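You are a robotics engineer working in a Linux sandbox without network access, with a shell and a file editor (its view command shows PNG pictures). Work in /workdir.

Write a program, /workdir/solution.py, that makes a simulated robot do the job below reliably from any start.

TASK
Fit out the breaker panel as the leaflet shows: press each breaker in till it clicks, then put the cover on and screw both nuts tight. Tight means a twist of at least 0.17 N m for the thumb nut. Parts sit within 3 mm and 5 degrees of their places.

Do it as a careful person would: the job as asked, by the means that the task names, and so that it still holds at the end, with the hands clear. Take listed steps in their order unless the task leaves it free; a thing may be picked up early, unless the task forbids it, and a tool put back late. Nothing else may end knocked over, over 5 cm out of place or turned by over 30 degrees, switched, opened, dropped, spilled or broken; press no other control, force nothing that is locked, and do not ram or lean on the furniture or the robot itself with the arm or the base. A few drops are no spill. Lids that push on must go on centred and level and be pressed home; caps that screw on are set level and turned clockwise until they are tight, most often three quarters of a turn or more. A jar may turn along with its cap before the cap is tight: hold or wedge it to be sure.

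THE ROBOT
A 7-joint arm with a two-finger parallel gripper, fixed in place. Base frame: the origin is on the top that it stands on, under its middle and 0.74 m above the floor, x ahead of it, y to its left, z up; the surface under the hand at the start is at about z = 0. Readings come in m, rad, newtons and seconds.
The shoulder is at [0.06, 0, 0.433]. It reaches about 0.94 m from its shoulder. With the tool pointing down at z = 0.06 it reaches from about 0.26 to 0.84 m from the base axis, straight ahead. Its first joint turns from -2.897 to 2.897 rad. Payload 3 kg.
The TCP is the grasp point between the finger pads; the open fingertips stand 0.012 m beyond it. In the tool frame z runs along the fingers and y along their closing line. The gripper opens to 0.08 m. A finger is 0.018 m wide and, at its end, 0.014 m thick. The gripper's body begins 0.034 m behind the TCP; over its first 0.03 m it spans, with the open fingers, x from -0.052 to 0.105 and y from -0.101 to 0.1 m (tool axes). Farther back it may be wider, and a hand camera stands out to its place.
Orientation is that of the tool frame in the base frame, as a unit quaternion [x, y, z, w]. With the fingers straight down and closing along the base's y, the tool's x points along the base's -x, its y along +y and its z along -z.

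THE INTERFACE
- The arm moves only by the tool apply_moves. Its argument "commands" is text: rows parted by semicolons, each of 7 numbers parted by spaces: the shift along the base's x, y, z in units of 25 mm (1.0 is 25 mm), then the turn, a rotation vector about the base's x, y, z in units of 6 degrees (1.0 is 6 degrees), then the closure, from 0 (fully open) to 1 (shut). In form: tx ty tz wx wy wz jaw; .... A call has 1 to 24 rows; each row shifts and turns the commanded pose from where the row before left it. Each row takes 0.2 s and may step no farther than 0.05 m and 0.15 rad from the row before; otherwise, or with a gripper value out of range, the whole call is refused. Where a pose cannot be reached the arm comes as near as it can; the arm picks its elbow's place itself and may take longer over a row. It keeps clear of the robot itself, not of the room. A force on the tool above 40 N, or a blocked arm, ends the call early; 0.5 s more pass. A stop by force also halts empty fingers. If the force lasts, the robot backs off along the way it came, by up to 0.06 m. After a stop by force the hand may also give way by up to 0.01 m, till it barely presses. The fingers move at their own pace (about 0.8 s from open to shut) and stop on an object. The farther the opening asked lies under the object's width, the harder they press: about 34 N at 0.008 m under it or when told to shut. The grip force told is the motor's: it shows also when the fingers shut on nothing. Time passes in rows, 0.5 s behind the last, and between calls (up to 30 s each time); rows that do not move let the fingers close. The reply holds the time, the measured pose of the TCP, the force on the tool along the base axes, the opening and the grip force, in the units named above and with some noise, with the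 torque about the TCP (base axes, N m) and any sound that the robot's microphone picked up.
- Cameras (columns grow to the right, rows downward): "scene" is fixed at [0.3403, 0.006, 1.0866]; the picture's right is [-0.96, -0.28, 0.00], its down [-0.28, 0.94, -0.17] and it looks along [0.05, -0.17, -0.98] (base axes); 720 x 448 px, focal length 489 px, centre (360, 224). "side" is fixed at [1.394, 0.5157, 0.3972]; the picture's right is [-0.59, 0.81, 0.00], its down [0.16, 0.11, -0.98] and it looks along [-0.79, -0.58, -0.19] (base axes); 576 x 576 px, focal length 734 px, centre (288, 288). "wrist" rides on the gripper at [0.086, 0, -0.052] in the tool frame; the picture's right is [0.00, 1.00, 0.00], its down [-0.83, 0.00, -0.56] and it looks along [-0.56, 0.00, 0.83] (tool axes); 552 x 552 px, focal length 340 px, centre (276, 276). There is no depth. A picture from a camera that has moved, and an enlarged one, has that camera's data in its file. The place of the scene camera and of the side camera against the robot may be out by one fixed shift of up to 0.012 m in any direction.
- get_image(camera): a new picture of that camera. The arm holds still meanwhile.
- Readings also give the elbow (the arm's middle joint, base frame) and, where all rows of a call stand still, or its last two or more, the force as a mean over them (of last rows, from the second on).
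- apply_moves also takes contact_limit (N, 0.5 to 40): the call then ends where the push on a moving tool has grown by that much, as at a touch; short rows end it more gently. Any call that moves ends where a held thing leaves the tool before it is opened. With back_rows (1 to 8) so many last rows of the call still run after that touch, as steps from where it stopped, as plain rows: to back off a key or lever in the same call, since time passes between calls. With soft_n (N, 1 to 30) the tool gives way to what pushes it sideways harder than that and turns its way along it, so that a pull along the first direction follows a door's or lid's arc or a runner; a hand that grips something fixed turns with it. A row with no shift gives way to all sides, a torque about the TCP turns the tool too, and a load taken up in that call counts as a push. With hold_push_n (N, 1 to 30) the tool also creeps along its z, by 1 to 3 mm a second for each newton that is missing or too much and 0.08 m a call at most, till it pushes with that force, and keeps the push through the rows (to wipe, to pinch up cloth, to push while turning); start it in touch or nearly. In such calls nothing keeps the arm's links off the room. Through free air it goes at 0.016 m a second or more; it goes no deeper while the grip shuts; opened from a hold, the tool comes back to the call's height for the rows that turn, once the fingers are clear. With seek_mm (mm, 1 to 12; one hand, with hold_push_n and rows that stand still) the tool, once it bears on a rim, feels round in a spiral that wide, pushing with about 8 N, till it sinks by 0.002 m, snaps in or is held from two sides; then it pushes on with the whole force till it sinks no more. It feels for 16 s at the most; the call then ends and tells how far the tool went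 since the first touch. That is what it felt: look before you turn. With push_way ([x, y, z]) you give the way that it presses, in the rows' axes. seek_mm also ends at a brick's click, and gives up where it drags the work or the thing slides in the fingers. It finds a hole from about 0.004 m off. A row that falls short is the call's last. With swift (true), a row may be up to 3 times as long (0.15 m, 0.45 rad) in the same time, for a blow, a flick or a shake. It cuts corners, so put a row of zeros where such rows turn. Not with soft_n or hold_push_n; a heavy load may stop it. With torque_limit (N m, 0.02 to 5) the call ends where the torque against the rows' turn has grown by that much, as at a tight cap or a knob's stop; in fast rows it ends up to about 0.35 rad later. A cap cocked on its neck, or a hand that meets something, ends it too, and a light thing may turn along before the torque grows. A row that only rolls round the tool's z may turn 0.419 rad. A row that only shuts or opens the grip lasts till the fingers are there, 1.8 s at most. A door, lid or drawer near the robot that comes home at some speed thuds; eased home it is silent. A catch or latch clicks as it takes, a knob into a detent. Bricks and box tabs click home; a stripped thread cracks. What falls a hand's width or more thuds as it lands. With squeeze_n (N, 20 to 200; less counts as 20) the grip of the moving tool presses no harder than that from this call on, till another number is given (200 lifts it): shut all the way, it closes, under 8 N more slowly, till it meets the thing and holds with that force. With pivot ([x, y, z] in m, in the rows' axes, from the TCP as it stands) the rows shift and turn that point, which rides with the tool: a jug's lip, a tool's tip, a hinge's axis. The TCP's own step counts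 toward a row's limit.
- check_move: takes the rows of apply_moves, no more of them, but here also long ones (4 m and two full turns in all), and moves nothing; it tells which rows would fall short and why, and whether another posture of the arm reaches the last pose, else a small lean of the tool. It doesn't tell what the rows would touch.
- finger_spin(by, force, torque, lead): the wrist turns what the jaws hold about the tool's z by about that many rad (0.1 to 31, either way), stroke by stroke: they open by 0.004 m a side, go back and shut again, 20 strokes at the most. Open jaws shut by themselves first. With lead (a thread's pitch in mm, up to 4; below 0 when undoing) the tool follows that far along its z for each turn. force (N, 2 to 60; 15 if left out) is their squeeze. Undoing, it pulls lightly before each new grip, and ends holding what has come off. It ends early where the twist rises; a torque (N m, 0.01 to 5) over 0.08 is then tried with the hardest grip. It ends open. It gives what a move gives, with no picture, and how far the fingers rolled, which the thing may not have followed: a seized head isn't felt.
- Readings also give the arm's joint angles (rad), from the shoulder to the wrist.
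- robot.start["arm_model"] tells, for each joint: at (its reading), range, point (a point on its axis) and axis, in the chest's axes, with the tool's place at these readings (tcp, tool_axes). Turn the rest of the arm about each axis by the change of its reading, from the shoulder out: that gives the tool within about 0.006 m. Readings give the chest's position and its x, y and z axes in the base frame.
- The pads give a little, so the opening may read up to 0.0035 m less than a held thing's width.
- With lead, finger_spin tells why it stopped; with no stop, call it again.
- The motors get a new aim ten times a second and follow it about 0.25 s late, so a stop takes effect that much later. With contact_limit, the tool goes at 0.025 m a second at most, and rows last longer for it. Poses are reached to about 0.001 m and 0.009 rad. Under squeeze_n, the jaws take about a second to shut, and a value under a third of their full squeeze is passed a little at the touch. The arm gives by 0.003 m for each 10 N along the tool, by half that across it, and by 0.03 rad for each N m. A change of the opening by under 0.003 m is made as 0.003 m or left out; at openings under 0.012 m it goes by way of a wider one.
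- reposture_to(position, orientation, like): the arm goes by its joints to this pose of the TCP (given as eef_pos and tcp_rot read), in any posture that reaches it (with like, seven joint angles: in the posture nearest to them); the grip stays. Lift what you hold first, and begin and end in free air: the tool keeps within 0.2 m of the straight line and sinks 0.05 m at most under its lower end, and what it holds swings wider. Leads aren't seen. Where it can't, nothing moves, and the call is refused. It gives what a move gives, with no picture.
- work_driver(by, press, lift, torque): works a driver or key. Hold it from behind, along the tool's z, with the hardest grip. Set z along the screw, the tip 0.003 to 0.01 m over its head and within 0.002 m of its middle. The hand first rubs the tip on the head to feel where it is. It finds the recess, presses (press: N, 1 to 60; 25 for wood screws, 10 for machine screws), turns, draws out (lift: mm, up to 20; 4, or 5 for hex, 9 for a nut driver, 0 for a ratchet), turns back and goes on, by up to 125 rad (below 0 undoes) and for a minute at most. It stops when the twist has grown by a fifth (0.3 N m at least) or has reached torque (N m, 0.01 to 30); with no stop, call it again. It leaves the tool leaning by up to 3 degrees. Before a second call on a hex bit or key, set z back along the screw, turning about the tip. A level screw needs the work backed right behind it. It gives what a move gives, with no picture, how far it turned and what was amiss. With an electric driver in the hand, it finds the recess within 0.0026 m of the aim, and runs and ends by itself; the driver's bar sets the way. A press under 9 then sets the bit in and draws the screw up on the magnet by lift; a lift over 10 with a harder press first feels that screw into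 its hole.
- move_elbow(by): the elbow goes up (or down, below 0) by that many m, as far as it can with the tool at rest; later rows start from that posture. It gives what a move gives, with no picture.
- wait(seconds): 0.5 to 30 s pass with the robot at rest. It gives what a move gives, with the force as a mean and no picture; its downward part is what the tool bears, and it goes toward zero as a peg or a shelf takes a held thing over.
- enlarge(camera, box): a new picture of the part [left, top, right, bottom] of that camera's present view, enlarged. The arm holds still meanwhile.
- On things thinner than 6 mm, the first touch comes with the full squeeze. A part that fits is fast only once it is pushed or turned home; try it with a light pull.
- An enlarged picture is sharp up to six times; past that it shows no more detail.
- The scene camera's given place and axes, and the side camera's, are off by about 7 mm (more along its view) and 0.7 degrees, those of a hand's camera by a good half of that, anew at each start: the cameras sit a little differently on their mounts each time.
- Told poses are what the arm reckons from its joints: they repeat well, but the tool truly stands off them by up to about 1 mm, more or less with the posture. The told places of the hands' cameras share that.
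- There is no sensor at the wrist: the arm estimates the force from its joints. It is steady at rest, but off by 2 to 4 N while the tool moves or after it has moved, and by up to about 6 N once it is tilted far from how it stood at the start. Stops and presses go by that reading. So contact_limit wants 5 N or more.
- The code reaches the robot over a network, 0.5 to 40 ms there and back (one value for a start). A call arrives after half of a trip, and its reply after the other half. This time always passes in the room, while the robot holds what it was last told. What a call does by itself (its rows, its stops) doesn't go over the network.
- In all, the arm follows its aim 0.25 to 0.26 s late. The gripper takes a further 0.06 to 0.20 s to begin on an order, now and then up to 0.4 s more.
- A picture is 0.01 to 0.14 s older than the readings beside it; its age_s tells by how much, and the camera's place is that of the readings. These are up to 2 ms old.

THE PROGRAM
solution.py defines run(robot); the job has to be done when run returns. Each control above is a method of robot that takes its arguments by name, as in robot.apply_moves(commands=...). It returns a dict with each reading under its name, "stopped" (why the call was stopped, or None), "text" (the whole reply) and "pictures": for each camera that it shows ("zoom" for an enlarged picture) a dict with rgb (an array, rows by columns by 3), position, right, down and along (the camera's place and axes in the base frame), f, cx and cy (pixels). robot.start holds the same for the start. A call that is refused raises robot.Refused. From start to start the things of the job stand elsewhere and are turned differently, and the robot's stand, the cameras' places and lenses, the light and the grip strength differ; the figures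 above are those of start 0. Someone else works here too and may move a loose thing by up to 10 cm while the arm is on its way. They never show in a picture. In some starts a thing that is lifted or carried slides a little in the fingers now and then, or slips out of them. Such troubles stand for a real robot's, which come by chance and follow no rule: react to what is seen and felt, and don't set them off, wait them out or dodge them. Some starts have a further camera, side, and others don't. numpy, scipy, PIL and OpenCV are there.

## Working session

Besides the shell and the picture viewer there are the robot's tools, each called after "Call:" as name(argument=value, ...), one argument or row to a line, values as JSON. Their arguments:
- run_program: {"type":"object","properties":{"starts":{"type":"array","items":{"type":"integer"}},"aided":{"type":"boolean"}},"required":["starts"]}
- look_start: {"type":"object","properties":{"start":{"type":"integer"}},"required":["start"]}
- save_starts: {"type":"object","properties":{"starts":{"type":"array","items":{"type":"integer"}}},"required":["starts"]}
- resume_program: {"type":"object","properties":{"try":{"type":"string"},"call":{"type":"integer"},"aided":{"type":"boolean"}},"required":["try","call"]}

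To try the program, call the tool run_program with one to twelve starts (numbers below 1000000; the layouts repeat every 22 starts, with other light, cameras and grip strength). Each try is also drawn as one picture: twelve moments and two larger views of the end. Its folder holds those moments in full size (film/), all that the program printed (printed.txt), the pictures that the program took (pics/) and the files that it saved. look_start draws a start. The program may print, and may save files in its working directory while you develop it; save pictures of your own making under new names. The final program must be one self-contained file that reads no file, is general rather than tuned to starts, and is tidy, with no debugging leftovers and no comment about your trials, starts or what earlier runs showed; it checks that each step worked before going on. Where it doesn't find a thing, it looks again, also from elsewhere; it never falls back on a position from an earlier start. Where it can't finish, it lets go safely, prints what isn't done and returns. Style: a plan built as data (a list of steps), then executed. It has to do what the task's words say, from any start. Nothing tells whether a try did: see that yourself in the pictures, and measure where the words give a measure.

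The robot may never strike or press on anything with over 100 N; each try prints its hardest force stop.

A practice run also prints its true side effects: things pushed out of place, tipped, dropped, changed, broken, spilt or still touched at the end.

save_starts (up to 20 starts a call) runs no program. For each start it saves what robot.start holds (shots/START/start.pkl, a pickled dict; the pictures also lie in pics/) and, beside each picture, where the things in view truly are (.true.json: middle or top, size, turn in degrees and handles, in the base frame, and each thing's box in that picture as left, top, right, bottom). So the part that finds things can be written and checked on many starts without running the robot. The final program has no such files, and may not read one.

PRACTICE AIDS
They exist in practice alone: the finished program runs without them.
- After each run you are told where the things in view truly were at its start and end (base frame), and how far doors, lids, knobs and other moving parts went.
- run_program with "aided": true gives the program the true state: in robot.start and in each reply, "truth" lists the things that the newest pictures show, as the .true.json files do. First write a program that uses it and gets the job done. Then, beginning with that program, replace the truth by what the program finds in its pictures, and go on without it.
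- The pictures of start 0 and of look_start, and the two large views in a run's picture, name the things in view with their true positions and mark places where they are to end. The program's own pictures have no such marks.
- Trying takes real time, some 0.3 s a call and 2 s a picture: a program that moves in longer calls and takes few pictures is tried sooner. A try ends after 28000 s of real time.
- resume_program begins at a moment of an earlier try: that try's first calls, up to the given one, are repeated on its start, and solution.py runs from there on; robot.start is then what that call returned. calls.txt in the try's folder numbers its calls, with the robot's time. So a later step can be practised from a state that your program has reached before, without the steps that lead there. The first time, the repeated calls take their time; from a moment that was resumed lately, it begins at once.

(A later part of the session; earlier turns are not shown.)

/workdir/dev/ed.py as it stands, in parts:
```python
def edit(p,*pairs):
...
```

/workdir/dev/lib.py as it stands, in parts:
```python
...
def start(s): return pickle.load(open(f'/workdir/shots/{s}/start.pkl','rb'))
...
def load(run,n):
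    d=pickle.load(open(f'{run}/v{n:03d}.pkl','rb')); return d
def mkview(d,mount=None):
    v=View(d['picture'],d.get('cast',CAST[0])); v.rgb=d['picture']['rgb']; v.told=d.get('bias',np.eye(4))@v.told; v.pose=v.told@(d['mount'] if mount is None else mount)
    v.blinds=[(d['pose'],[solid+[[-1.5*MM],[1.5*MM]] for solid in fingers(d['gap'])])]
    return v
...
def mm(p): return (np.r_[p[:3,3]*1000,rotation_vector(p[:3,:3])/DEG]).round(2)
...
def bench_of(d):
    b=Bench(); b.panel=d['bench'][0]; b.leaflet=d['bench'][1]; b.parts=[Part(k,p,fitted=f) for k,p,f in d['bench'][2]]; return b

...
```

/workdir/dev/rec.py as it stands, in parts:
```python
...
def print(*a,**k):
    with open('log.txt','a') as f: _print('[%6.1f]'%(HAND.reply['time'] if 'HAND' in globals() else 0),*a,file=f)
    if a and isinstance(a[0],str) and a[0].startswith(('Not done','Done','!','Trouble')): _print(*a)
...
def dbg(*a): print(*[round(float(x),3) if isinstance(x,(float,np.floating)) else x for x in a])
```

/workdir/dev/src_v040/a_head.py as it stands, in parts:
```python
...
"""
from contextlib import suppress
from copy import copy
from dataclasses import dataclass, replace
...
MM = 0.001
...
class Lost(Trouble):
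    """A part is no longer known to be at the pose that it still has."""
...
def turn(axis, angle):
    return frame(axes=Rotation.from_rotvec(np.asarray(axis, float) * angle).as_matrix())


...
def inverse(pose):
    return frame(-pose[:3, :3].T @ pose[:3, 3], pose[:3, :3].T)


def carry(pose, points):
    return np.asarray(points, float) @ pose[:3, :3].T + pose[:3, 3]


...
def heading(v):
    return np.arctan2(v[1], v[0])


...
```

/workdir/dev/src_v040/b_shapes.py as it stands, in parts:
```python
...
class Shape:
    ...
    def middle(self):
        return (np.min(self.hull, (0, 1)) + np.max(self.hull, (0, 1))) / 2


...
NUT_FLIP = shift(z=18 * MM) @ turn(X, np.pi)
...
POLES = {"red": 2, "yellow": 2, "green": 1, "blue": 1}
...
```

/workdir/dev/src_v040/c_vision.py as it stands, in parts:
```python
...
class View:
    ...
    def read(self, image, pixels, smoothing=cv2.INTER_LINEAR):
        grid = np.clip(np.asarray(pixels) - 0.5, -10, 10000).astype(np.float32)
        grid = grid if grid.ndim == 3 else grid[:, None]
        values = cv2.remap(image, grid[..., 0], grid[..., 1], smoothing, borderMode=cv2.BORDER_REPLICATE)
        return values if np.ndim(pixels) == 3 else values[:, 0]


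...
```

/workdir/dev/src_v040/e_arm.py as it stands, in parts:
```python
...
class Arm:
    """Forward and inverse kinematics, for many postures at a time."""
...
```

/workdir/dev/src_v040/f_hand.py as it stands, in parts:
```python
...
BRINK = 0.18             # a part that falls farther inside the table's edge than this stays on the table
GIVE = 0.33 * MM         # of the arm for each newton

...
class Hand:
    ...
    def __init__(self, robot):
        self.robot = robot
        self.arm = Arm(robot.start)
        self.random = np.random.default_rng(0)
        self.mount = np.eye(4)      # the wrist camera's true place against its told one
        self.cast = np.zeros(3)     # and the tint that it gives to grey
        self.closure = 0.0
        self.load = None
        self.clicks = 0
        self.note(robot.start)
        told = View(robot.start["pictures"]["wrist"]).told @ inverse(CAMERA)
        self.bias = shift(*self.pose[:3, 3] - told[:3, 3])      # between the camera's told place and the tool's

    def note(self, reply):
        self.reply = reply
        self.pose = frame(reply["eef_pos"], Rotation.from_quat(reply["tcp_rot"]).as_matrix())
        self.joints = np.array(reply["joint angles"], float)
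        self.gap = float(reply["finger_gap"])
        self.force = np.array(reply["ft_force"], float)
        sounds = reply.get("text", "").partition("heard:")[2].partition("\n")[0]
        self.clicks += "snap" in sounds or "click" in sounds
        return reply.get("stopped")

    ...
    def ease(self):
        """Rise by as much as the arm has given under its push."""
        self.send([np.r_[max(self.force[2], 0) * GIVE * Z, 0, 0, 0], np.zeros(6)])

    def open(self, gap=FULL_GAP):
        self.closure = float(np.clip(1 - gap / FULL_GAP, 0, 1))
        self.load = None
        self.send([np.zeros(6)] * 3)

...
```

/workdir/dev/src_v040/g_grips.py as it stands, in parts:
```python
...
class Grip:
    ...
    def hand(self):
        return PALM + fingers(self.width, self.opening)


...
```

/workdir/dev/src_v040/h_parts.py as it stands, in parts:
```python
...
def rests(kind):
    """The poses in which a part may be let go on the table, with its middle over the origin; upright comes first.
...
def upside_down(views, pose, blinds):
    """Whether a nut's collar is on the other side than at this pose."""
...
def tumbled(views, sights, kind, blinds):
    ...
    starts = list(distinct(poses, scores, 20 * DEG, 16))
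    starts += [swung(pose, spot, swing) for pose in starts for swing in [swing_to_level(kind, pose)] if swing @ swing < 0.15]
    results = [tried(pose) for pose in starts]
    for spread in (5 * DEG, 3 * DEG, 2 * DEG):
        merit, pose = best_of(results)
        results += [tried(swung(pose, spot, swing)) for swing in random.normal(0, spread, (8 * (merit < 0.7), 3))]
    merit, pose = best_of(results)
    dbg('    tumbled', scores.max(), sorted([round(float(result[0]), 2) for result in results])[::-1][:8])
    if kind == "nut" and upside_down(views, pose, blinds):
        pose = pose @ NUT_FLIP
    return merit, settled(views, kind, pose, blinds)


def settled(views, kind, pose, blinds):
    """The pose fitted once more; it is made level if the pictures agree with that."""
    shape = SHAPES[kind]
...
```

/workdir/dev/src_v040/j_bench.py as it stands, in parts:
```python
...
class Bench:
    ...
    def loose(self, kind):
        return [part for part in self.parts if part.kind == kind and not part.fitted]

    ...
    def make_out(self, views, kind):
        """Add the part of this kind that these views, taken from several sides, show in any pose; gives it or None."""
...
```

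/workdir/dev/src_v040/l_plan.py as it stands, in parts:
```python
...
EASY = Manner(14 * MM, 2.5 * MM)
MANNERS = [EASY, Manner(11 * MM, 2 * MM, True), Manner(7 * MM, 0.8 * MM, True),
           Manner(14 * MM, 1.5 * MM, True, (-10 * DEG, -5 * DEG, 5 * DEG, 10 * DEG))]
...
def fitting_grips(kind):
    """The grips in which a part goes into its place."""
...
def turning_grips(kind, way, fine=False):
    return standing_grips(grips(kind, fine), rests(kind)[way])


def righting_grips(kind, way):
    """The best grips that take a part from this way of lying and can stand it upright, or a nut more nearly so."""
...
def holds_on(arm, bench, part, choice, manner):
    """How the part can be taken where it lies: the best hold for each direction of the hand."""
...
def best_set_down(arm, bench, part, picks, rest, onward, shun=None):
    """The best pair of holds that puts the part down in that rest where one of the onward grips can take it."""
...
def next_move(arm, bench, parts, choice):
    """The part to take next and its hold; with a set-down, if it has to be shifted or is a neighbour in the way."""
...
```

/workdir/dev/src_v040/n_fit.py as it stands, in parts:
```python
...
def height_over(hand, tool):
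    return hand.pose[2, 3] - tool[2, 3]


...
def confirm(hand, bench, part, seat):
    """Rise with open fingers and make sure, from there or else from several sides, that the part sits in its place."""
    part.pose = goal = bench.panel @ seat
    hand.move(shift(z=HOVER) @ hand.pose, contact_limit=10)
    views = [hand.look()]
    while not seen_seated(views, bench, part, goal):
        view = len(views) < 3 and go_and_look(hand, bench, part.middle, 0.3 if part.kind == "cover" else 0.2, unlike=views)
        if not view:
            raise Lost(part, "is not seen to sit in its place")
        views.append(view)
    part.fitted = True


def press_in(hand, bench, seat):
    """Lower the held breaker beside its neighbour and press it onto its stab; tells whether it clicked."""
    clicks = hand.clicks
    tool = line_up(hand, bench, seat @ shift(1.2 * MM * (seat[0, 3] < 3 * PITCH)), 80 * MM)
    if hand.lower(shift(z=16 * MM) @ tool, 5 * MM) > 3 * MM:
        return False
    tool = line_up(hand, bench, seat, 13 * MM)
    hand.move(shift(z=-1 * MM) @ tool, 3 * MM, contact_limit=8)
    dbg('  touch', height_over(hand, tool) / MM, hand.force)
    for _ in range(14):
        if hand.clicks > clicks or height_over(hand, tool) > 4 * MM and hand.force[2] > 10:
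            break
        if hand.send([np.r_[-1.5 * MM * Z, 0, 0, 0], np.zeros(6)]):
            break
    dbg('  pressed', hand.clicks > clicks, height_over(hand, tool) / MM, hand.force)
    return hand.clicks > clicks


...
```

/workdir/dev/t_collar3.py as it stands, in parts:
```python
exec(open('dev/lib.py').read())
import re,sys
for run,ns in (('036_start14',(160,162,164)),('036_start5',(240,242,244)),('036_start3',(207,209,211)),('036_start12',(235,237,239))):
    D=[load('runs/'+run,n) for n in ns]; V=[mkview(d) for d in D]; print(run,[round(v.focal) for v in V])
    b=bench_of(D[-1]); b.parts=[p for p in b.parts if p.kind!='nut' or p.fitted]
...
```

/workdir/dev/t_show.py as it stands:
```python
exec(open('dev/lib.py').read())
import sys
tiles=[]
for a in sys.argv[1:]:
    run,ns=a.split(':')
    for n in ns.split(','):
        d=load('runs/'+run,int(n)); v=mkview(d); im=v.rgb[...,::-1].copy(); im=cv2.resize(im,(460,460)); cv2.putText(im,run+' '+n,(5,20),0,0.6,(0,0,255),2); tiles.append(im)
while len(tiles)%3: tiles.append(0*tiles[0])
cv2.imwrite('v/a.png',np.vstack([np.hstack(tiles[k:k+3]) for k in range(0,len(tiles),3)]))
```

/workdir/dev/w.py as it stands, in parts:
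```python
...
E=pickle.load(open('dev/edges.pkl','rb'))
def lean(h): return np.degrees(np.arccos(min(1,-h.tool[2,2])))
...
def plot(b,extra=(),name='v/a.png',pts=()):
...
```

```bash
cd /workdir && cat > /tmp/ed1.py <<'EOF'
exec(open('dev/ed.py').read())
edit('f_hand.py',
 ('GIVE = 0.33 * MM         # of the arm for each newton', 'GIVE = 0.22 * MM         # for each newton of a push: less than the arm gives, so that easing off never pulls'),
 ('        self.clicks = 0\n','        self.latched = False        # a catch was heard to take, and not to let go since\n'),
 ('''        self.clicks += "snap" in sounds or "click" in sounds\n''',
  '''        for sound in re.findall("snap|click|pop", sounds):\n            self.latched = sound != "pop"\n'''),
 ('"""Rise by as much as the arm has given under its push."""','"""Take back most of the arm\'s push."""'))
edit('a_head.py',('from contextlib import suppress\n','import re\nfrom contextlib import suppress\n'))
edit('n_fit.py',
 ('    clicks = hand.clicks\n','    hand.latched = False\n'),
 ('if hand.clicks > clicks or height_over','if hand.latched or height_over'),
 ("""    dbg('  pressed', hand.clicks > clicks, height_over(hand, tool) / MM, hand.force)
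    return hand.clicks > clicks
""","""    dbg('  pressed', hand.latched, height_over(hand, tool) / MM, hand.force)
    return hand.latched
"""),
 ("""        views.append(view)
    part.fitted = True
""","""        views.append(view)
    if part.kind in POLES and not hand.latched:
        raise Lost(part, "was heard to come loose")
    part.fitted = True
"""))
EOF
python3 /tmp/ed1.py; cat dev/ed.py; grep -h "heard" runs/04[01]*/log.txt | sed 's/.*heard: //; s/  *\[.*//; s/|.*//' | sort | uniq -c; grep -n "" runs/041_start27/log.txt | sed -n '/has fallen/,$p' | cut -c1-200 | tail -n +1 | head -70
```

```text
def edit(p,*pairs):
    p='/workdir/src/'+p; s=open(p).read()
    for a,b in pairs:
        if isinstance(a,tuple):
            i=s.index(a[0]); j=s.index(a[1],i) if a[1] else len(s); s=s[:i]+b+s[j:]
        else:
            assert s.count(a)==1,(p,a,s.count(a)); s=s.replace(a,b)
    open(p,'w').write(s)
      1 pop
     79 snap
      5 snap 
      1 thud 
131:[ 595.0] Trouble with the blue breaker in slot 8: the blue part has fallen.
132:[ 613.0]    groups 3 [(3, array([0.283, 0.31 , 0.019]))]
133:[ 613.0]     tumbled 0.932 [0.71, 0.71, 0.71, 0.71, 0.71, 0.71, 0.49, 0.36]
134:[ 613.0]    made out blue 0.715 True [0.3006 0.2977 0.0125] 90.0
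135:[ 613.0] grips for seat [np.float64(0.0), np.float64(0.65)] 2
136:[ 613.0] pick blue w 0.044 lean 30.0 cost 1.422 play 0.014 roll 0.0 at [0.3006 0.2977 0.0125] 
137:[ 633.1]   hover v 77 True 1.0 [0. 0. 0. 0. 0. 0.]
138:[ 641.6]   shut 0.043 40.5 [ 0.  -0.8  0. ] [ 0.36 -1.36 -0.05 -0.17 -0.14 -0.41]
139:[ 643.8]   in hand v 78 0.94 100 [-0.32  0.04 -0.46  0.06  0.21  0.07] gap 0.043 [-1.1  1.5 -2.9]
140:[ 653.6]   in hand v 79 0.96 100 [-0.09  0.02  0.13 -0.03 -0.1   0.01] gap 0.043 [-0.3  2.8 -3.5]
141:[ 657.8]    [apply_moves t=659.6] stopped in row 6: the force on the tool changed by as much as was asked; the commanded pose now lies on the row's line, as far along as the tool got STOPPED [-1.4
142:[ 660.7]   put [ 0.3041  0.0785 -0.2056] [-1.6  4.1 -0.7]
143:[ 665.1]   stands v 80 True 1.0 [0. 0. 0. 0. 0. 0.]
144:[ 665.1] pick blue w 0.044 lean 0.0 cost 0.002 play 0.014 roll 0.0 at [0.3466 0.2693 0.0381] 
145:[ 671.2]   hover v 81 True 1.0 [0. 0. 0. 0. 0. 0.]
146:[ 678.0]   shut 0.043 40.9 [ 0.4  1.2 -3.2] [-0.59  0.33  0.32  0.11 -0.04 -0.01]
147:[ 680.2]   in hand v 82 0.921 303 [ 0.73  0.18  0.46 -0.13 -0.03 -0.16] gap 0.043 [ 0.3  0.6 -1.9]
148:[ 687.7]   in hand v 83 0.764 303 [-0.18  0.01  0.26  0.06  0.1   0.1 ] gap 0.043 [ 0.   1.9 -3. ]
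149:[ 687.7]   panel 0.922 400 [ 0.08  0.11 -0.09 -0.   -0.01 -0.01]
150:[ 693.6]   in hand v 84 0.646 303 [ 0.05 -0.   -0.04 -0.07  0.01 -0.07] gap 0.043 [ 1.7  0.1 -3.8]
151:[ 693.6]   panel 0.93 365 [-0.19  0.19 -0.23 -0.    0.02  0.02]
152:[ 695.6]    [apply_moves t=697.4] stopped in row 6: the force on the tool changed by as much as was asked; the commanded pose now lies on the row's line, as far along as the tool got STOPPED [-1.7
153:[ 698.5]   touch 1.052 [-2.1  2.9 -0.1]
154:[ 699.5]    [apply_moves t=700.4] heard: snap  [-1.7, -0.6, 4.4]
155:[ 700.4]   pressed True 0.052 [-1.7 -0.6  4.4]
156:[ 706.4] after blue v 85 0.932 210 [-0.09 -0.26 -0.12 -0.18  0.1  -0.39] exact 0.908 [-0.   -0.15 -0.09 -0.06  0.02 -0.28]
157:[ 706.4] grips for seat [np.float64(0.36), np.float64(0.38), np.float64(0.41), np.float64(0.41), np.float64(0.42), np.float64(0.43)] 84
158:[ 706.4] pick cover w 0.012 lean 19.798 cost 0.702 play 0.014 roll 0.0 at [0.3131 0.0083 0.0298] 
159:[ 715.8]   hover v 86 True 0.92 [-0.49 -0.44  0.66  0.05  0.07 -0.04]
160:[ 723.1]   shut 0.012 41.4 [-2.2  0.1  1.1] [ 0.68 -0.02  0.14 -0.08 -0.33  0.03]
161:[ 725.4]   in hand v 87 0.954 418 [-0.76  0.36 -0.08  0.01  0.22  0.01] gap 0.012 [-0.1  1.2 -4.9]
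162:[ 739.2]   in hand v 88 0.971 419 [ 0.01 -0.    0.01 -0.04  0.02  0.  ] gap 0.012 [ 1.1 -0.1 -3.1]
163:[ 739.2]   panel 0.773 80 [ 0.46  0.49 -0.09 -0.   -0.   -0.01]
164:[ 740.7]   in hand v 89 0.966 418 [-0.05  0.04  0.08  0.08  0.05 -0.03] gap 0.012 [-0.1  1.3 -2.9]
165:[ 740.7]   panel 0.604 53 [ 0.46  0.23 -0.2  -0.   -0.   -0.  ]
166:[ 745.5]   lowered 0 0 5.091 [-0.8  1.4 -2.9]
167:[ 747.2]   laid -0.009 [-1.2  1.9  0.1]
168:[ 753.7] after cover v 90 0.972 367 [ 0.28  0.35  0.12  0.08 -0.03 -0.18] exact 0.969 [ 0.23  0.33  0.11  0.1  -0.03 -0.16]
169:[ 753.7] grips for seat [0.0, 0.2, 0.45, 1.15, 0.0, 0.2] 144
170:[ 753.7] pick nut w 0.024 lean 0.029 cost 0.319 play 0.014 roll 0.0 at [0.4874 0.3115 0.0079] 
171:[ 763.1]     collar 15.936 6.351
172:[ 763.1]   hover v 91 True 0.804 [ 0.21  1.13 -0.1   0.   -0.   -0.  ]
173:[ 769.8]   shut 0.024 40.9 [ 0.1  3.3 -0.4] [-0.74 -0.59 -0.18 -0.    0.03  0.41]
174:[ 772.0]   in hand v 92 0.954 67 [ 0.45  0.12  0.64 -0.05  0.25 -0.02] gap 0.024 [ 0.4  0.  -0.6]
175:[ 776.9]   in hand v 93 0.945 70 [ 0.15  0.08 -0.1  -0.02  0.04 -0.  ] gap 0.024 [1.1 0.7 0.4]
176:[ 776.9]   panel 0.966 132 [-0.12  0.44 -0.08  0.   -0.   -0.01]
177:[ 778.6]   in hand v 94 0.952 69 [-0.04 -0.05 -0.02 -0.05 -0.25 -0.01] gap 0.024 [ 1.9  0.5 -2.1]
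178:[ 778.6]   panel 0.978 134 [-0.03  0.64  0.08  0.    0.   -0.01]
179:[ 779.9]    [apply_moves t=781.8] stopped in row 7: the force on the tool changed by as much as was asked; the commanded pose now lies on the row's line, as far along as the tool got STOPPED [-0.1
180:[ 783.0]   nut touch 6.408 [ 0.  -0.5 -2.6] [ 0.36 -0.61 -6.41 -0.16 -0.29 -0.22]
181:[ 783.0]    [finger_spin t=837.2] fingers rolled: 12.008 | strokes: 5  [1.1, 2.7, -2.1]
182:[ 837.2]   nut at 95 0.937 [-0.08 -0.4   4.53  0.01 -0.    0.  ]
183:[ 838.2]    [finger_spin t=893.4] fingers rolled: 12.008 | strokes: 5  [1.1, 0.8, -0.4]
184:[ 893.4]   nut at 96 0.949 [ 0.28 -0.27  2.52  0.02  0.01  0.  ]
185:[ 894.4]    [finger_spin t=950.3] fingers rolled: 12.008 | strokes: 6  [0.1, 1.1, 0.2]
186:[ 950.3]   nut at 97 0.947 [ 0.33  0.09  0.66 -0.01  0.    0.  ]
187:[ 951.3]    [finger_spin t=967.7] fingers rolled: 1.798 | strokes: 3 | stopped: the twist at the wrist rose to the torque asked for STOPPED [1.4, 2.0, -1.9]
188:[ 971.5] after nut v 98 0.958 48 [-0.13 -0.14  0.86  0.    0.    0.  ] exact 0.938 [-0.14  0.13  0.37  0.   -0.   -0.  ]
189:[ 971.5] grips for seat [0.0, 0.2, 0.45, 1.15, 0.0, 0.2] 144
190:[ 971.5] pick nut w 0.024 lean 15.015 cost 1.115 play 0.014 roll 0.0 at [0.6673 0.1088 0.0083] 
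191:[ 985.9]     collar 10.0 2.88
192:[ 985.9]   hover v 99 True 0.692 [ 0.61  0.22 -0.03  0.    0.   -0.  ]
193:[ 993.3]   shut 0.023 40.9 [ 1.5 -0.7 -1.5] [-0.63  0.56 -0.1   0.3  -0.09  0.02]
194:[ 993.3]   lift [0.    0.    0.085]
195:[ 993.3]    [apply_moves t=995.4] stopped in row 9: the held thing left the tool; the commanded pose is now the measured one STOPPED [-0.3, -0.2, -1.0]
196:[ 996.6] Trouble with the back nut: the nut part has fallen.
197:[1017.1]    groups 3 [(3, array([0.696, 0.108, 0.014]))]
198:[1017.1]     tumbled 0.945 [0.85, 0.85, 0.84, 0.84, 0.84, 0.84, 0.84, 0.84]
199:[1017.1]     collar 140.536 60.938
200:[1017.1]    made out nut 0.851 False [0.6943 0.1085 0.0132] 90.092
```

```bash
cd /workdir && grep -n "" runs/041_start32/log.txt | grep -A45 "nut part has fallen" | cut -c1-200 | head -90; cat dev/t_nut3.py; cat dev/w.py; sed -n 1,60p src/b_shapes.py | grep -n -i "nut" ; grep -n -i -A12 "^def nut\|^NUT" src/b_shapes.py
```

```text
223:[1095.7] Trouble with the back nut: the nut part has fallen.
224:[1114.4]    groups 3 [(3, array([ 0.505, -0.074,  0.011]))]
225:[1114.4]     tumbled 0.992 [0.87, 0.86, 0.86, 0.86, 0.86, 0.85, 0.85, 0.85]
226:[1114.4]     collar 146.958 58.95
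227:[1114.4]    made out nut 0.871 True [ 0.5054 -0.0741  0.0074] 0.001
228:[1114.4] grips for seat [0.0, 0.2, 0.45, 1.15, 0.0, 0.2] 144
229:[1114.4] pick nut w 0.024 lean 5.0 cost 1.296 play 0.014 roll 0.0 at [ 0.5054 -0.0741  0.0074] 
230:[1130.8]     collar 21.932 3.221
231:[1130.8]   hover v 120 True 0.904 [-0.14  0.29  0.01  0.   -0.    0.  ]
232:[1137.7]   shut 0.024 36.9 [ 1.   0.9 -0.3] [ 0.84 -0.41 -0.92 -0.09  0.08  0.38]
233:[1137.7]    [apply_moves t=1139.0] stopped in row 4: the held thing left the tool; the commanded pose is now the measured one STOPPED [-0.2, 0.1, 0.2]
234:[1140.1] Trouble with the back nut: the nut part has fallen.
235:[1158.7]    groups 3 [(3, array([ 0.506, -0.074,  0.011]))]
236:[1158.7]     tumbled 0.99 [0.91, 0.9, 0.9, 0.9, 0.9, 0.9, 0.9, 0.9]
237:[1158.7]     collar 168.717 75.006
238:[1158.7]    made out nut 0.908 True [ 0.5059 -0.0742  0.0077] 0.002
239:[1158.7] grips for seat [0.0, 0.2, 0.45, 1.15, 0.0, 0.2] 144
240:[1158.7] pick nut w 0.024 lean 9.998 cost 2.893 play 0.007 roll 0.0 at [ 0.5059 -0.0742  0.0077] 
241:[1177.6]     collar 15.354 -3.27
242:[1177.6]   hover v 128 True 0.785 [-0.12  0.18 -0.1   0.    0.   -0.  ]
243:[1184.7]   shut 0.024 36.9 [0.  0.7 0.2] [-0.19  0.79 -0.4   0.06 -0.34  0.29]
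244:[1186.9]   in hand v 129 0.952 67 [ 0.02 -0.3   0.98  0.16  0.34 -0.03] gap 0.024 [-0.2  1.  -0.8]
245:[1201.8]   in hand v 130 0.983 68 [ 0.16 -0.06 -0.06  0.   -0.2  -0.02] gap 0.024 [-0.3 -0.4 -0.3]
246:[1205.9]    [apply_moves t=1207.5] stopped in row 6: the force on the tool changed by as much as was asked; the commanded pose now lies on the row's line, as far along as the tool got STOPPED [1.3
247:[1208.6]   put [-0.0969  0.103  -0.9536] [1.2 0.5 1. ]
248:[1212.5]   stands v 131 True 0.792 [-0.28  0.02  0.01 -0.   -0.    0.  ]
249:[1212.5] pick nut w 0.024 lean 0.003 cost 0.281 play 0.014 roll 0.0 at [0.3783 0.2789 0.0079] 
250:[1219.4]     collar 24.0 4.389
251:[1219.4]   hover v 132 True 0.942 [ 0.18  0.29 -0.2   0.   -0.   -0.  ]
252:[1226.2]   shut 0.024 37.2 [ 0.1 -0.2  0.7] [ 0.04 -0.32 -0.22 -0.   -0.01 -0.02]
253:[1226.2]    [apply_moves t=1228.1] stopped in row 8: the held thing left the tool; the commanded pose is now the measured one STOPPED [-0.4, 0.4, -0.5]
254:[1229.2] Trouble with the back nut: the nut part has fallen.
255:[1247.2]    groups 3 [(3, array([0.402, 0.306, 0.007]))]
256:[1247.2]     tumbled 0.988 [0.82, 0.82, 0.82, 0.82, 0.81, 0.81, 0.81, 0.81]
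257:[1247.2]     collar 135.431 179.18
258:[1247.2]    made out nut 0.823 False [0.4019 0.3062 0.0076] 179.997
259:[1247.2] grips for seat [0.0, 0.2, 0.45, 1.15, 0.0, 0.2] 144
260:[1247.2] pick nut w 0.024 lean 19.998 cost 3.634 play 0.014 roll 0.0 at [0.4019 0.3062 0.0076] astray
261:[1264.2]     collar 30.747 15.541
262:[1264.2]   hover v 140 True 1.0 [-0.19 -0.1   0.23  0.   -0.   -0.  ]
263:[1270.4]   shut 0.023 37.0 [0.3 0.3 1.2] [-0.19 -0.09 -0.75 -0.01 -0.05  0.02]
264:[1272.6]   in hand v 141 0.94 75 [ 0.05 -0.27  0.54 -0.11  0.12  0.12] gap 0.023 [ 0.2  0.5 -0.5]
265:[1279.2]   in hand v 142 0.952 75 [-0.02 -0.05  0.02 -0.12  0.1   0.06] gap 0.023 [-1.7  0.6 -0.6]
266:[1283.2]    [apply_moves t=1285.0] stopped in row 6: the force on the tool changed by as much as was asked; the commanded pose now lies on the row's line, as far along as the tool got STOPPED [-0.
267:[1286.1]   put [ 0.2529 -0.2322 -1.2141] [-0.1  0.9  0.3]
268:[1301.0]    groups 3 [(3, array([0.44 , 0.348, 0.012]))]
269:[1301.0]     tumbled 0.93 [0.8, 0.8, 0.8, 0.8, 0.79, 0.79, 0.79, 0.79]
270:[1301.0]     collar 136.707 34.751
271:[1301.0]    made out nut 0.801 False [0.4394 0.3473 0.0111] 89.819
272:[1301.0] Trouble with the back nut: the nut part offers no grip within reach.
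273:[1320.4]    groups 3 [(3, array([0.441, 0.347, 0.013]))]
274:[1320.4]     tumbled 0.949 [0.89, 0.89, 0.89, 0.89, 0.89, 0.89, 0.89, 0.89]
275:[1320.4]     collar 140.944 48.387
276:[1320.4]    made out nut 0.893 False [0.4395 0.3472 0.0128] 90.17
277:[1320.4] grips for seat [0.0, 0.2, 0.45, 1.15, 0.0, 0.2] 144
278:[1320.4] pick nut w 0.024 lean 50.417 cost 2.953 play 0.014 roll 0.0 at [0.4395 0.3472 0.0128] astray
279:[1332.4]   hover v 157 True 1.0 [0. 0. 0. 0. 0. 0.]
280:[1338.7]   shut 0.024 37.3 [0.9 0.6 0.8] [-0.39  0.28  0.03  0.01 -0.02 -0.01]
281:[1338.7]    [apply_moves t=1340.3] stopped in row 6: the held thing left the tool; the commanded pose is now the measured one STOPPED [1.1, 0.3, 0.1]
282:[1341.4] Trouble with the back nut: the nut part has fallen.
283:[1357.4]    groups 3 [(3, array([0.44 , 0.37 , 0.014]))]
284:[1357.4]     tumbled 0.948 [0.79, 0.78, 0.78, 0.78, 0.78, 0.78, 0.77, 0.77]
285:[1357.4]     collar 132.473 33.794
286:[1357.4]    made out nut 0.785 False [0.4398 0.3705 0.012 ] 90.157
287:[1357.4] grips for seat [0.0, 0.2, 0.45, 1.15, 0.0, 0.2] 144
288:[1357.4] Trouble with the back nut: the nut part offers no grip within reach.
289:[1375.0]    groups 3 [(3, array([0.44 , 0.37 , 0.015]))]
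290:[1375.0]     tumbled 0.876 [0.75, 0.75, 0.75, 0.75, 0.74, 0.74, 0.74, 0.74]
291:[1375.0]     collar 126.662 35.294
292:[1375.0]    made out nut 0.754 False [0.4391 0.3707 0.0137] 90.019
293:[1375.0] grips for seat [0.0, 0.2, 0.45, 1.15, 0.0, 0.2] 144
294:[1375.0] pick nut w 0.024 lean 20.969 cost 2.451 play 0.014 roll 0.0 at [0.4391 0.3707 0.0137] astray
295:[1387.0]   hover v 172 True 1.0 [0. 0. 0. 0. 0. 0.]
296:[1393.1]   shut 0.024 37.3 [ 0.3  1.1 -0.2] [ 1.26 -0.73  0.22 -0.01 -0.06  0.01]
297:[1395.3]   in hand v 173 0.916 72 [-0.42 -0.28  0.11  0.2  -0.35  0.08] gap 0.024 [ 0.5  0.7 -0.8]
298:[1399.7]   in hand v 174 0.986 72 [-0.04  0.04  0.06 -0.07  0.45 -0.1 ] gap 0.024 [-1.1  0.5  0.1]
299:[1405.7]   put [ 0.4583  0.4971 -2.2871] [0.1 1.3 0.2]
300:[1429.7]    groups 3 [(3, array([0.44 , 0.364, 0.01 ]))]
301:[1429.7]     tumbled 0.989 [0.92, 0.91, 0.91, 0.91, 0.91, 0.91, 0.91, 0.91]
302:[1429.7]     collar 173.489 84.636
303:[1429.7]    made out nut 0.915 True [0.44   0.3645 0.0072] 0.001
304:[1429.7] pick nut w 0.024 lean 0.001 cost 0.393 play 0.014 roll 0.0 at [0.44   0.3645 0.0072] 
305:[1438.0]     collar 23.0 4.934
306:[1438.0]   hover v 183 True 0.92 [-0.04  0.77  0.06 -0.   -0.    0.  ]
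307:[1444.4]   shut 0.024 37.1 [0.1 0.6 0.6] [-0.11 -0.24  0.17 -0.07  0.25  0.36]
308:[1446.6]   in hand v 184 0.981 73 [ 0.4  -0.24 -0.33  0.3  -0.03  0.01] gap 0.024 [-1.3  0.9 -2.2]
309:[1448.9]    [reposture_to t=1450.2] stopped: the held thing left the tool; the commanded pose is now the measured one STOPPED [-0.8, 1.0, 0.0]
310:[1451.3] Trouble with the back nut: the nut part has fallen.
311:[1468.1]    groups 3 [(3, array([0.428, 0.274, 0.007]))]
312:[1468.1]     tumbled 0.989 [0.8, 0.8, 0.8, 0.79, 0.56, 0.5, 0.5, 0.49]
exec(open('dev/w.py').read())
rng=np.random.default_rng(int(sys.argv[1])); res={}
for trial in range(int(sys.argv[2])):
    s=int(rng.choice(sorted(W))); arm,b,nut=world(s,8)
    for tilt in (180,90):
        for _ in range(100):
            p=b.panel@flat(rng.uniform(-.3,.12),rng.uniform(-.3,.05),rng.uniform(0,6.28))@shift(z=.014 if tilt==180 else .0121)@turn(Y,tilt*DEG)
            if b.obstacles(nut,table=False).clearance(p,NUT.hull)[0]>0.003 and b.depth(p[:3,3])>.03: break
        nut.pose=p; nut.astray=True; t=time.time()
        choice=fitting_grips('nut'); m=next_move(arm,b,[nut],choice); out=None
        if m and m[0] is nut: out='pick %d put %d tilt %d z %d'%(lean(m[1]),lean(m[2]),np.degrees(np.arccos(m[2].pose[2,2])),1000*lowest(m[2].pose,NUT.hull)[0])
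        elif m: out='other'
        else: out='drag' if any(plan_drag(arm,b,nut,x) for x in MANNERS[:3]) else 'NONE'
        print(s,tilt,carry(inverse(b.panel),p[:3,3])[:2],out,round(time.time()-t,1),flush=True)
exec(open('/workdir/dev/lib.py').read())
import sys
W=pickle.load(open('dev/worlds.pkl','rb'))
E=pickle.load(open('dev/edges.pkl','rb'))
def lean(h): return np.degrees(np.arccos(min(1,-h.tool[2,2])))
def kind_of(step): return step.details[0] if len(step.details)==2 else 'cover' if step.action is fit_cover else 'nut'
def world(s,upto):
    pan,leaf,parts=W[s]; b=Bench(); b.panel=pan; b.leaflet=leaf; b.parts=[Part(k,p) for k,p in parts]; arm=Arm(start(s))
    b.edges=E[s]
    for step in PLAN[1:upto]:
        L=b.loose(kind_of(step))
        if L: L[0].pose=pan@step.details[-1]; L[0].fitted=True
    return arm,b,b.loose(kind_of(PLAN[upto]))[0]
def plot(b,extra=(),name='v/a.png',pts=()):
    im=np.full((700,900,3),255,np.uint8); back=inverse(b.panel)
    def px(p): q=carry(back,p); return np.c_[450+q[...,0]*1000,330-q[...,1]*1000].astype(np.int32)
    for pose,solids,c in [(np.eye(4),FIXTURES[2:4],(90,90,90)),(b.panel,PANEL.hull,(0,0,0)),(b.leaflet,LEAFLET.solids,(200,150,0))]+[(p.pose,p.shape.hull,dict(red=(0,0,255),green=(0,160,0),blue=(255,0,0),yellow=(0,200,220),nut=(0,120,200),cover=(128,128,128))[p.kind]) for p in b.parts]+list(extra):
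        for s in solids: cv2.polylines(im,[cv2.convexHull(px(carry(pose,corners(s))))],True,c,1)
    for r in (.3,.5,.7,.85): cv2.circle(im,tuple(int(x) for x in px(np.array([[.06,0,0]]))[0]),int(r*1000),(220,220,220),1)
    for p in pts: cv2.circle(im,tuple(int(x) for x in px(np.array([p]))[0]),3,(255,0,255),-1)
    return im
59:NUT_RADIUS = 12.1 * MM
60:NUT_HEIGHT = 14 * MM
59:NUT_RADIUS = 12.1 * MM
60:NUT_HEIGHT = 14 * MM
61:NUT_FLIP = shift(z=18 * MM) @ turn(X, np.pi)
62:NUT_GRIP = 15.5 * MM     # the TCP over the foot of a nut that is turned
63-
64-
65-def panel_shape():
66-    edges = (rectangle(-119, 119, -78, 78, 66.3) + rectangle(-116, 116, -75, 75, 66.3)
67-             + rectangle(-119, 119, -78, 78, 0) + rectangle(-100.2, 100.2, 17.8, 32.2, 13.4)
68-             + rectangle(-39.8, 89.8, -65.9, -57.1, 17) + rectangle(-101.7, 101.7, 45.7, 62.1, 3.6))
69-    solids = [box(-119, 119, -78, -75, 0, 66.3), box(-119, 119, 75, 78, 0, 66.3),
70-              box(-119, -116, -78, 78, 0, 66.3), box(116, 119, -78, 78, 0, 66.3),
71-              box(-119, 119, -78, 78, -5, 3.6), box(-39.8, 89.8, -65.9, -57.1, 0, 17)]
72-    solids += [box(-108, 108, -43, -38.5, 0, 20), box(-108, 108, 38.5, 43, 0, 20),
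73-               box(-108, -102, -43, 43, 0, 20), box(102, 108, -43, 43, 0, 20)]
74-    hull = solids[:4] + [box(-119, 119, -78, 78, 0, 23), box(-141, 141, -12, 12, 0, 2), box(-136, 136, -5, 5, 0, 4.7)]
--
115:def nut_shape():
116-    """Origin under the collar, which goes against the cover."""
117-    edges = [edge for z, radius, sides in ((14, 3.1, 12), (14, 11.9, 24), (4, 11.9, 24), (0, 6.85, 16), (0, 3.1, 12))
118-             for edge in ring((0, 0, z), radius, sides=sides)]
119-    solids = [box(-x, x, -y, y, 4, 14) for x, y in ((11.7, 3.2), (10.5, 6), (8.6, 8.6), (6, 10.5), (3.2, 11.7))]
120-    return Shape(edges, solids + [box(-4.8, 4.8, -4.8, 4.8, 0, 4)], [box(-12.5, 12.5, -12.5, 12.5, 0, 14)])
121-
122-
123-def leaflet_shape():
124-    """The printed face, x across it and y up it from the middle of its foot."""
125-    edges = rectangle(-210, 210, 0, 303, 0) + rectangle(-202, 202, 7, 273, 0) + line((-202, 140, 0), (202, 140, 0))
126-    for x in (-101, 0, 101):
127-        edges += line((x, 7, 0), (x, 273, 0))
--
135:NUT = nut_shape()
136-POLES = {"red": 2, "yellow": 2, "green": 1, "blue": 1}
137-BREAKERS = {colour: breaker_shape(poles) for colour, poles in POLES.items()}
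138-SHAPES = {**BREAKERS, "cover": COVER, "nut": NUT}
139-KIT = {"cover": 1, "red": 1, "yellow": 1, "green": 2, "blue": 2, "nut": 2}
140-
141-
```

```bash
cd /workdir && cat dev/lib.py | head -60; grep -n "" runs/041_start27/log.txt | sed -n '200,216p' | cut -c1-200; ls runs/041_start27 | tail -20 | tr '\n' ' '; cat dev/resume.py dev/e13.py
```

```text
import glob,pickle,json,os,time
import numpy as np
np.set_printoptions(precision=3,suppress=True,linewidth=200)
exec(compile(''.join(open(f).read() for f in sorted(glob.glob('/workdir/src/*.py'))),'/workdir/dev/_all.py','exec'))
open('/workdir/dev/_all.py','w').write(''.join(open(f).read() for f in sorted(glob.glob('/workdir/src/*.py'))))
def start(s): return pickle.load(open(f'/workdir/shots/{s}/start.pkl','rb'))
def truth(s):
    th={}
    for f in glob.glob(f'/workdir/shots/{s}/pics/*.true.json'):
        for t in json.load(open(f))['things']: th.setdefault((t['name'],tuple(t['centre'])),t)
    return list(th.values())
def overlay(view,items,im=None,scale=1):
    if im is None: im=cv2.resize(view.rgb[...,::-1].copy(),None,fx=scale,fy=scale,interpolation=cv2.INTER_CUBIC)
    for shape,pose in items:
        m=match_edges(view,shape,pose,2,())
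        if not m: continue
        u=view.project(carry(pose,m[0]))
        for p,q,w in zip(u,m[1],m[3]):
            c=(0,255,0) if w>0.3 and np.linalg.norm(p-q)<1 else (255,0,255)
            cv2.rectangle(im,(int(p[0]*scale),int(p[1]*scale)),(int(p[0]*scale),int(p[1]*scale)+1),c,-1)
    return im
def load(run,n):
    d=pickle.load(open(f'{run}/v{n:03d}.pkl','rb')); return d
def mkview(d,mount=None):
    v=View(d['picture'],d.get('cast',CAST[0])); v.rgb=d['picture']['rgb']; v.told=d.get('bias',np.eye(4))@v.told; v.pose=v.told@(d['mount'] if mount is None else mount)
    v.blinds=[(d['pose'],[solid+[[-1.5*MM],[1.5*MM]] for solid in fingers(d['gap'])])]
    return v
def views_of(run): return [pickle.load(open(f,'rb')) for f in sorted(glob.glob(run+'/v*.pkl'))]
SURV={int(r.split('start')[1]):r for r in sorted(glob.glob('/workdir/runs/00[89]_start*'))}
def six(m): return np.r_[m[:3,3]*1000,rotation_vector(m[:3,:3])*1000]
def mm(p): return (np.r_[p[:3,3]*1000,rotation_vector(p[:3,:3])/DEG]).round(2)
def dbg(*a): print(*[round(float(x),3) if isinstance(x,(float,np.floating)) else x for x in a])
def bench_of(d):
    b=Bench(); b.panel=d['bench'][0]; b.leaflet=d['bench'][1]; b.parts=[Part(k,p,fitted=f) for k,p,f in d['bench'][2]]; return b

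CAST=[0.0]
def set_cast(run):
    V=[load(run,n) for n in range(1,6)]; e=load(run,12); CAST[0]=colour_cast([mkview(d,e['mount']) for d in V],e['bench'][0])
200:[1017.1]    made out nut 0.851 False [0.6943 0.1085 0.0132] 90.092
201:[1017.1] grips for seat [0.0, 0.2, 0.45, 1.15, 0.0, 0.2] 144
202:[1017.1] Trouble with the back nut: the nut part offers no grip within reach.
203:[1047.2]    groups 3 [(3, array([0.696, 0.109, 0.013]))]
204:[1047.2]     tumbled 0.99 [0.93, 0.92, 0.92, 0.92, 0.92, 0.92, 0.92, 0.92]
205:[1047.2]     collar 147.133 72.537
206:[1047.2]    made out nut 0.925 False [0.6944 0.1087 0.0124] 90.011
207:[1047.2] grips for seat [0.0, 0.2, 0.45, 1.15, 0.0, 0.2] 144
208:[1047.2] Trouble with the back nut: the nut part offers no grip within reach.
209:[1067.0]    groups 3 [(3, array([0.695, 0.108, 0.015]))]
210:[1067.0]     tumbled 0.939 [0.88, 0.88, 0.88, 0.88, 0.88, 0.88, 0.88, 0.87]
211:[1067.0]     collar 148.906 57.686
212:[1067.0]    made out nut 0.883 False [0.6943 0.1088 0.0135] 90.123
213:[1067.0] grips for seat [0.0, 0.2, 0.45, 1.15, 0.0, 0.2] 144
214:[1067.0] Trouble with the back nut: the nut part offers no grip within reach.
215:[1086.2]    groups 3 [(3, array([0.695, 0.109, 0.014]))]
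216:[1086.2]     tumbled 0.982 [0.94, 0.94, 0.94, 0.93, 0.93, 0.93, 0.93, 0.93]
v173.pkl v174.pkl v175.pkl v176.pkl v177.pkl v178.pkl v179.pkl v180.pkl v181.pkl v182.pkl v183.pkl v184.pkl v185.pkl v186.pkl v187.pkl v188.pkl v189.pkl v190.pkl v191.pkl v192.pkl import glob as _glob
def resumed(robot,run,s,n):
    class R:
        start=pickle.load(open(f'/workdir/shots/{s}/start.pkl','rb'))
        def __getattr__(self,k): return getattr(robot,k)
    hand=Hand(R()); d=pickle.load(open(f'/workdir/runs/{run}/v{n:03d}.pkl','rb'))
    hand.mount=d['mount']; hand.bias=d['bias']; hand.cast=d['cast']; hand.note(robot.wait(seconds=0.5)); hand.closure=1-hand.gap/FULL_GAP
    b=Bench(); b.panel=d['bench'][0]; b.leaflet=d['bench'][1]; b.parts=[Part(k,p,1.0,fitted=f) for k,p,f in d['bench'][2]]
    b.edges=pickle.load(open('/workdir/dev/edges.pkl','rb'))[s%22]
    return hand,b
ATTEMPTS=4
def run(robot):
    hand,bench=resumed(robot,'036_start14',14,157)
    nuts=sorted(bench.loose('nut'),key=lambda p:np.linalg.norm(p.middle-hand.pose[:3,3]))
    nuts[1].fitted=True
    look_again(hand,bench,nuts[0])
    dbg('Done',carry_out(hand,bench,PLAN[8]))
    leave(hand,bench)
```

```bash
cd /workdir && cat > dev/t_rim.py <<'EOF'
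exec(open('dev/w.py').read())
ims=[]
for run,n,s in (('041_start27',106,27),('041_start32',154,32),('041_start32',165,32)):
    for k in range(n,n+8):
        d=load('runs/'+run,k)
        b=bench_of(d)
        L=[p for p in b.loose('nut') if abs(p.pose[2,2])<.2]
        if L: break
    print(run,k,[mm(p.pose) for p in L])
    if not L: continue
    nut=L[0]; b.edges=E[s%22]; arm=Arm(start(s%22)); nut.astray=True
    print('panel frame',carry(inverse(b.panel),nut.middle),'axis',inverse(b.panel)[:3,:3]@nut.pose[:3,2])
    for m in MANNERS:
        for way in range(8):
            picks=holds_on(arm,b,nut,turning_grips('nut',way,m.fine),m)
            print(m.play,way,len(picks),end=' | ')
        print()
    ims.append(plot(b))
cv2.imwrite('v/a.png',np.hstack(ims)[::1,::1])
EOF
python3 dev/t_rim.py; python3 dev/t_show.py 041_start27:100,101,102 >/dev/null; cp v/a.png v/b.png; python3 dev/t_rim.py > /dev/null
```

```text
041_start27 113 []
041_start32 157 [array([432.46, 346.83,  12.8 , -22.53,  87.82, -17.92])]
panel frame [-0.106 -0.23   0.012] axis [-0.743  0.669 -0.003]
0.014 0 0 | 0.014 1 5 | 0.014 2 12 | 0.014 3 16 | 0.014 4 2 | 0.014 5 27 | 0.014 6 31 | 0.014 7 0 | 
0.011 0 0 | 0.011 1 5 | 0.011 2 12 | 0.011 3 16 | 0.011 4 2 | 0.011 5 27 | 0.011 6 31 | 0.011 7 0 | 
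0.007 0 0 | 0.007 1 5 | 0.007 2 14 | 0.007 3 18 | 0.007 4 6 | 0.007 5 31 | 0.007 6 35 | 0.007 7 0 | 
0.014 0 0 | 0.014 1 18 | 0.014 2 49 | 0.014 3 64 | 0.014 4 22 | 0.014 5 107 | 0.014 6 120 | 0.014 7 0 | 
041_start32 172 [array([432.13, 370.41,  13.68,   1.22,  90.04,   4.48])]
panel frame [-0.123 -0.247  0.013] axis [-0.733  0.68  -0.   ]
0.014 0 0 | 0.014 1 10 | 0.014 2 18 | 0.014 3 22 | 0.014 4 38 | 0.014 5 49 | 0.014 6 52 | 0.014 7 0 | 
0.011 0 0 | 0.011 1 10 | 0.011 2 18 | 0.011 3 22 | 0.011 4 38 | 0.011 5 49 | 0.011 6 52 | 0.011 7 0 | 
0.007 0 0 | 0.007 1 11 | 0.007 2 20 | 0.007 3 24 | 0.007 4 41 | 0.007 5 52 | 0.007 6 56 | 0.007 7 0 | 
0.014 0 0 | 0.014 1 43 | 0.014 2 74 | 0.014 3 89 | 0.014 4 137 | 0.014 5 189 | 0.014 6 203 | 0.014 7 0 | 
```

```bash
cd /workdir && cat > dev/t_rim.py <<'EOF'
exec(open('dev/w.py').read())
d=load('runs/041_start32',172); b=bench_of(d); nut=[p for p in b.loose('nut') if abs(p.pose[2,2])<.2][0]
s=32; b.edges=E[s%22]; arm=Arm(start(s%22)); nut.astray=True
print(b.level,[(p.kind,p.fitted,p.middle.round(3)) for p in b.parts])
for z in (.011,.012,.013,.014):
    nut.pose[2,3]=z
    for way in (1,2,3):
        picks=holds_on(arm,b,nut,turning_grips('nut',way,False),EASY)
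        after=righting_grips('nut',way)
        plan=best_set_down(arm,b,nut,picks,rests('nut')[way],after)
        print(z,way,len(picks),len(after),plan and (round(lean(plan[0])),round(lean(plan[1]))))
    t=time.time(); m=next_move(arm,b,[nut],fitting_grips('nut')); print('  ->',m and (lean(m[1]),lean(m[2])),time.time()-t)
EOF
python3 dev/t_rim.py; grep -n "made out nut\|v1[0-9][0-9]\|v 1[0-9][0-9]" runs/041_start27/log.txt | head -8
```

```text
0.0008658987548319907 [('nut', True, array([0.54 , 0.209, 0.076])), ('cover', True, array([0.527, 0.109, 0.079])), ('blue', True, array([0.464, 0.046, 0.051])), ('yellow', True, array([0.491, 0.073, 0.051])), ('green', True, array([0.518, 0.1  , 0.051])), ('blue', True, array([0.536, 0.118, 0.051])), ('green', True, array([0.554, 0.136, 0.051])), ('red', True, array([0.581, 0.163, 0.051])), ('nut', False, array([0.439, 0.371, 0.014]))]
0.011 1 8 6 (20, 45)
0.011 2 14 8 (11, 50)
0.011 3 16 8 (6, 61)
  -> (np.float64(20.33179068945968), np.float64(45.0)) 3.320297956466675
0.012 1 9 6 (20, 45)
0.012 2 15 8 (12, 51)
0.012 3 17 8 (6, 61)
  -> (np.float64(20.33179068945968), np.float64(45.0)) 2.6992034912109375
0.013 1 9 6 (21, 45)
0.013 2 16 8 (12, 51)
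0.013 3 19 8 (4, 60)
  -> (np.float64(20.969048374232425), np.float64(45.486808182433705)) 2.5003790855407715
0.014 1 10 6 (20, 45)
0.014 2 18 8 (11, 50)
0.014 3 22 8 (6, 61)
  -> (np.float64(20.33179068945968), np.float64(45.0)) 2.5247881412506104
200:[1017.1]    made out nut 0.851 False [0.6943 0.1085 0.0132] 90.092
206:[1047.2]    made out nut 0.925 False [0.6944 0.1087 0.0124] 90.011
212:[1067.0]    made out nut 0.883 False [0.6943 0.1088 0.0135] 90.123
218:[1086.2]    made out nut 0.938 False [0.6943 0.109  0.0131] 90.088
224:[1110.0]    made out nut 0.921 False [0.6942 0.1088 0.0129] 90.196
230:[1129.0]    made out nut 0.904 False [0.6943 0.1086 0.0129] 90.088
236:[1151.1]    made out nut 0.924 False [0.6944 0.1088 0.0133] 90.177
242:[1170.5]    made out nut 0.926 False [0.6944 0.1089 0.0133] 89.905
```

```bash
cd /workdir && cat > /tmp/ed1.py <<'EOF'
exec(open('dev/ed.py').read())
edit('h_parts.py',
 ("""    if kind == "nut" and upside_down(views, pose, blinds):
        pose = pose @ NUT_FLIP
    return merit, settled(views, kind, pose, blinds)
""","""    if kind == "nut" and upside_down(views, pose, blinds):
        pose = pose @ NUT_FLIP
    pose = settled(views, kind, pose, blinds)
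    if kind == "nut":      # is round, and taken to be tipped about its y as in its rests
        pose = pose @ turn(Z, heading(-pose[2]))
    return merit, pose
"""))
EOF
python3 /tmp/ed1.py; cat > dev/t_rim.py <<'EOF'
exec(open('dev/w.py').read())
run='runs/041_start27'
D=[load(run,n) for n in range(100,112)]
for n,d in zip(range(100,112),D): print(n,d['picture']['f'],len(d['bench'][2]))
b=bench_of(D[5]); s=27; b.edges=E[s%22]; arm=Arm(start(s%22))
views=[mkview(d) for d in D[:8] if d['picture']['f']>600][-3:]
nut=b.make_out(views,'nut'); print(nut.pose)
print('panel frame',carry(inverse(b.panel),nut.middle),'axis',inverse(b.panel)[:3,:3]@nut.pose[:3,2])
pickle.dump((b.panel,b.leaflet,[(p.kind,p.pose,p.fitted) for p in b.parts]),open('dev/stuck/rim27.pkl','wb'))
for m in MANNERS:
    for way in range(8):
        picks=holds_on(arm,b,nut,turning_grips('nut',way,m.fine),m)
        print(m.play,way,len(picks),end=' | ')
    print()
t=time.time(); m=next_move(arm,b,[nut],fitting_grips('nut')); print('  ->',m and (lean(m[1]),lean(m[2]),m[2].pose[2,2]),time.time()-t)
cv2.imwrite('v/a.png',plot(b))
EOF
python3 dev/t_rim.py
```

```text
100 340.4 8
101 340.4 8
102 1152.8 8
103 340.4 8
104 1159.9 8
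105 340.4 8
106 1152.8 8
107 340.4 8
108 340.4 8
109 1159.9 8
110 340.4 8
111 1159.9 8
   groups 3 [(3, array([0.696, 0.108, 0.014]))]
    tumbled 0.945 [0.85, 0.85, 0.84, 0.84, 0.84, 0.84, 0.84, 0.84]
    collar 140.536 60.938
   made out nut 0.851 False [0.694 0.109 0.013] 90.092
[[-0.002  0.033  0.999  0.687]
 [ 0.     0.999 -0.033  0.109]
 [-1.    -0.    -0.002  0.013]
 [ 0.     0.     0.     1.   ]]
panel frame [-0.118  0.119  0.012] axis [-0.684  0.729 -0.   ]
0.014 0 0 | 0.014 1 0 | 0.014 2 0 | 0.014 3 0 | 0.014 4 0 | 0.014 5 0 | 0.014 6 0 | 0.014 7 0 | 
0.011 0 0 | 0.011 1 0 | 0.011 2 0 | 0.011 3 0 | 0.011 4 0 | 0.011 5 0 | 0.011 6 0 | 0.011 7 0 | 
0.007 0 0 | 0.007 1 0 | 0.007 2 0 | 0.007 3 0 | 0.007 4 0 | 0.007 5 0 | 0.007 6 0 | 0.007 7 0 | 
0.014 0 0 | 0.014 1 0 | 0.014 2 0 | 0.014 3 0 | 0.014 4 0 | 0.014 5 0 | 0.014 6 0 | 0.014 7 0 | 
  -> None 3.345428705215454
```

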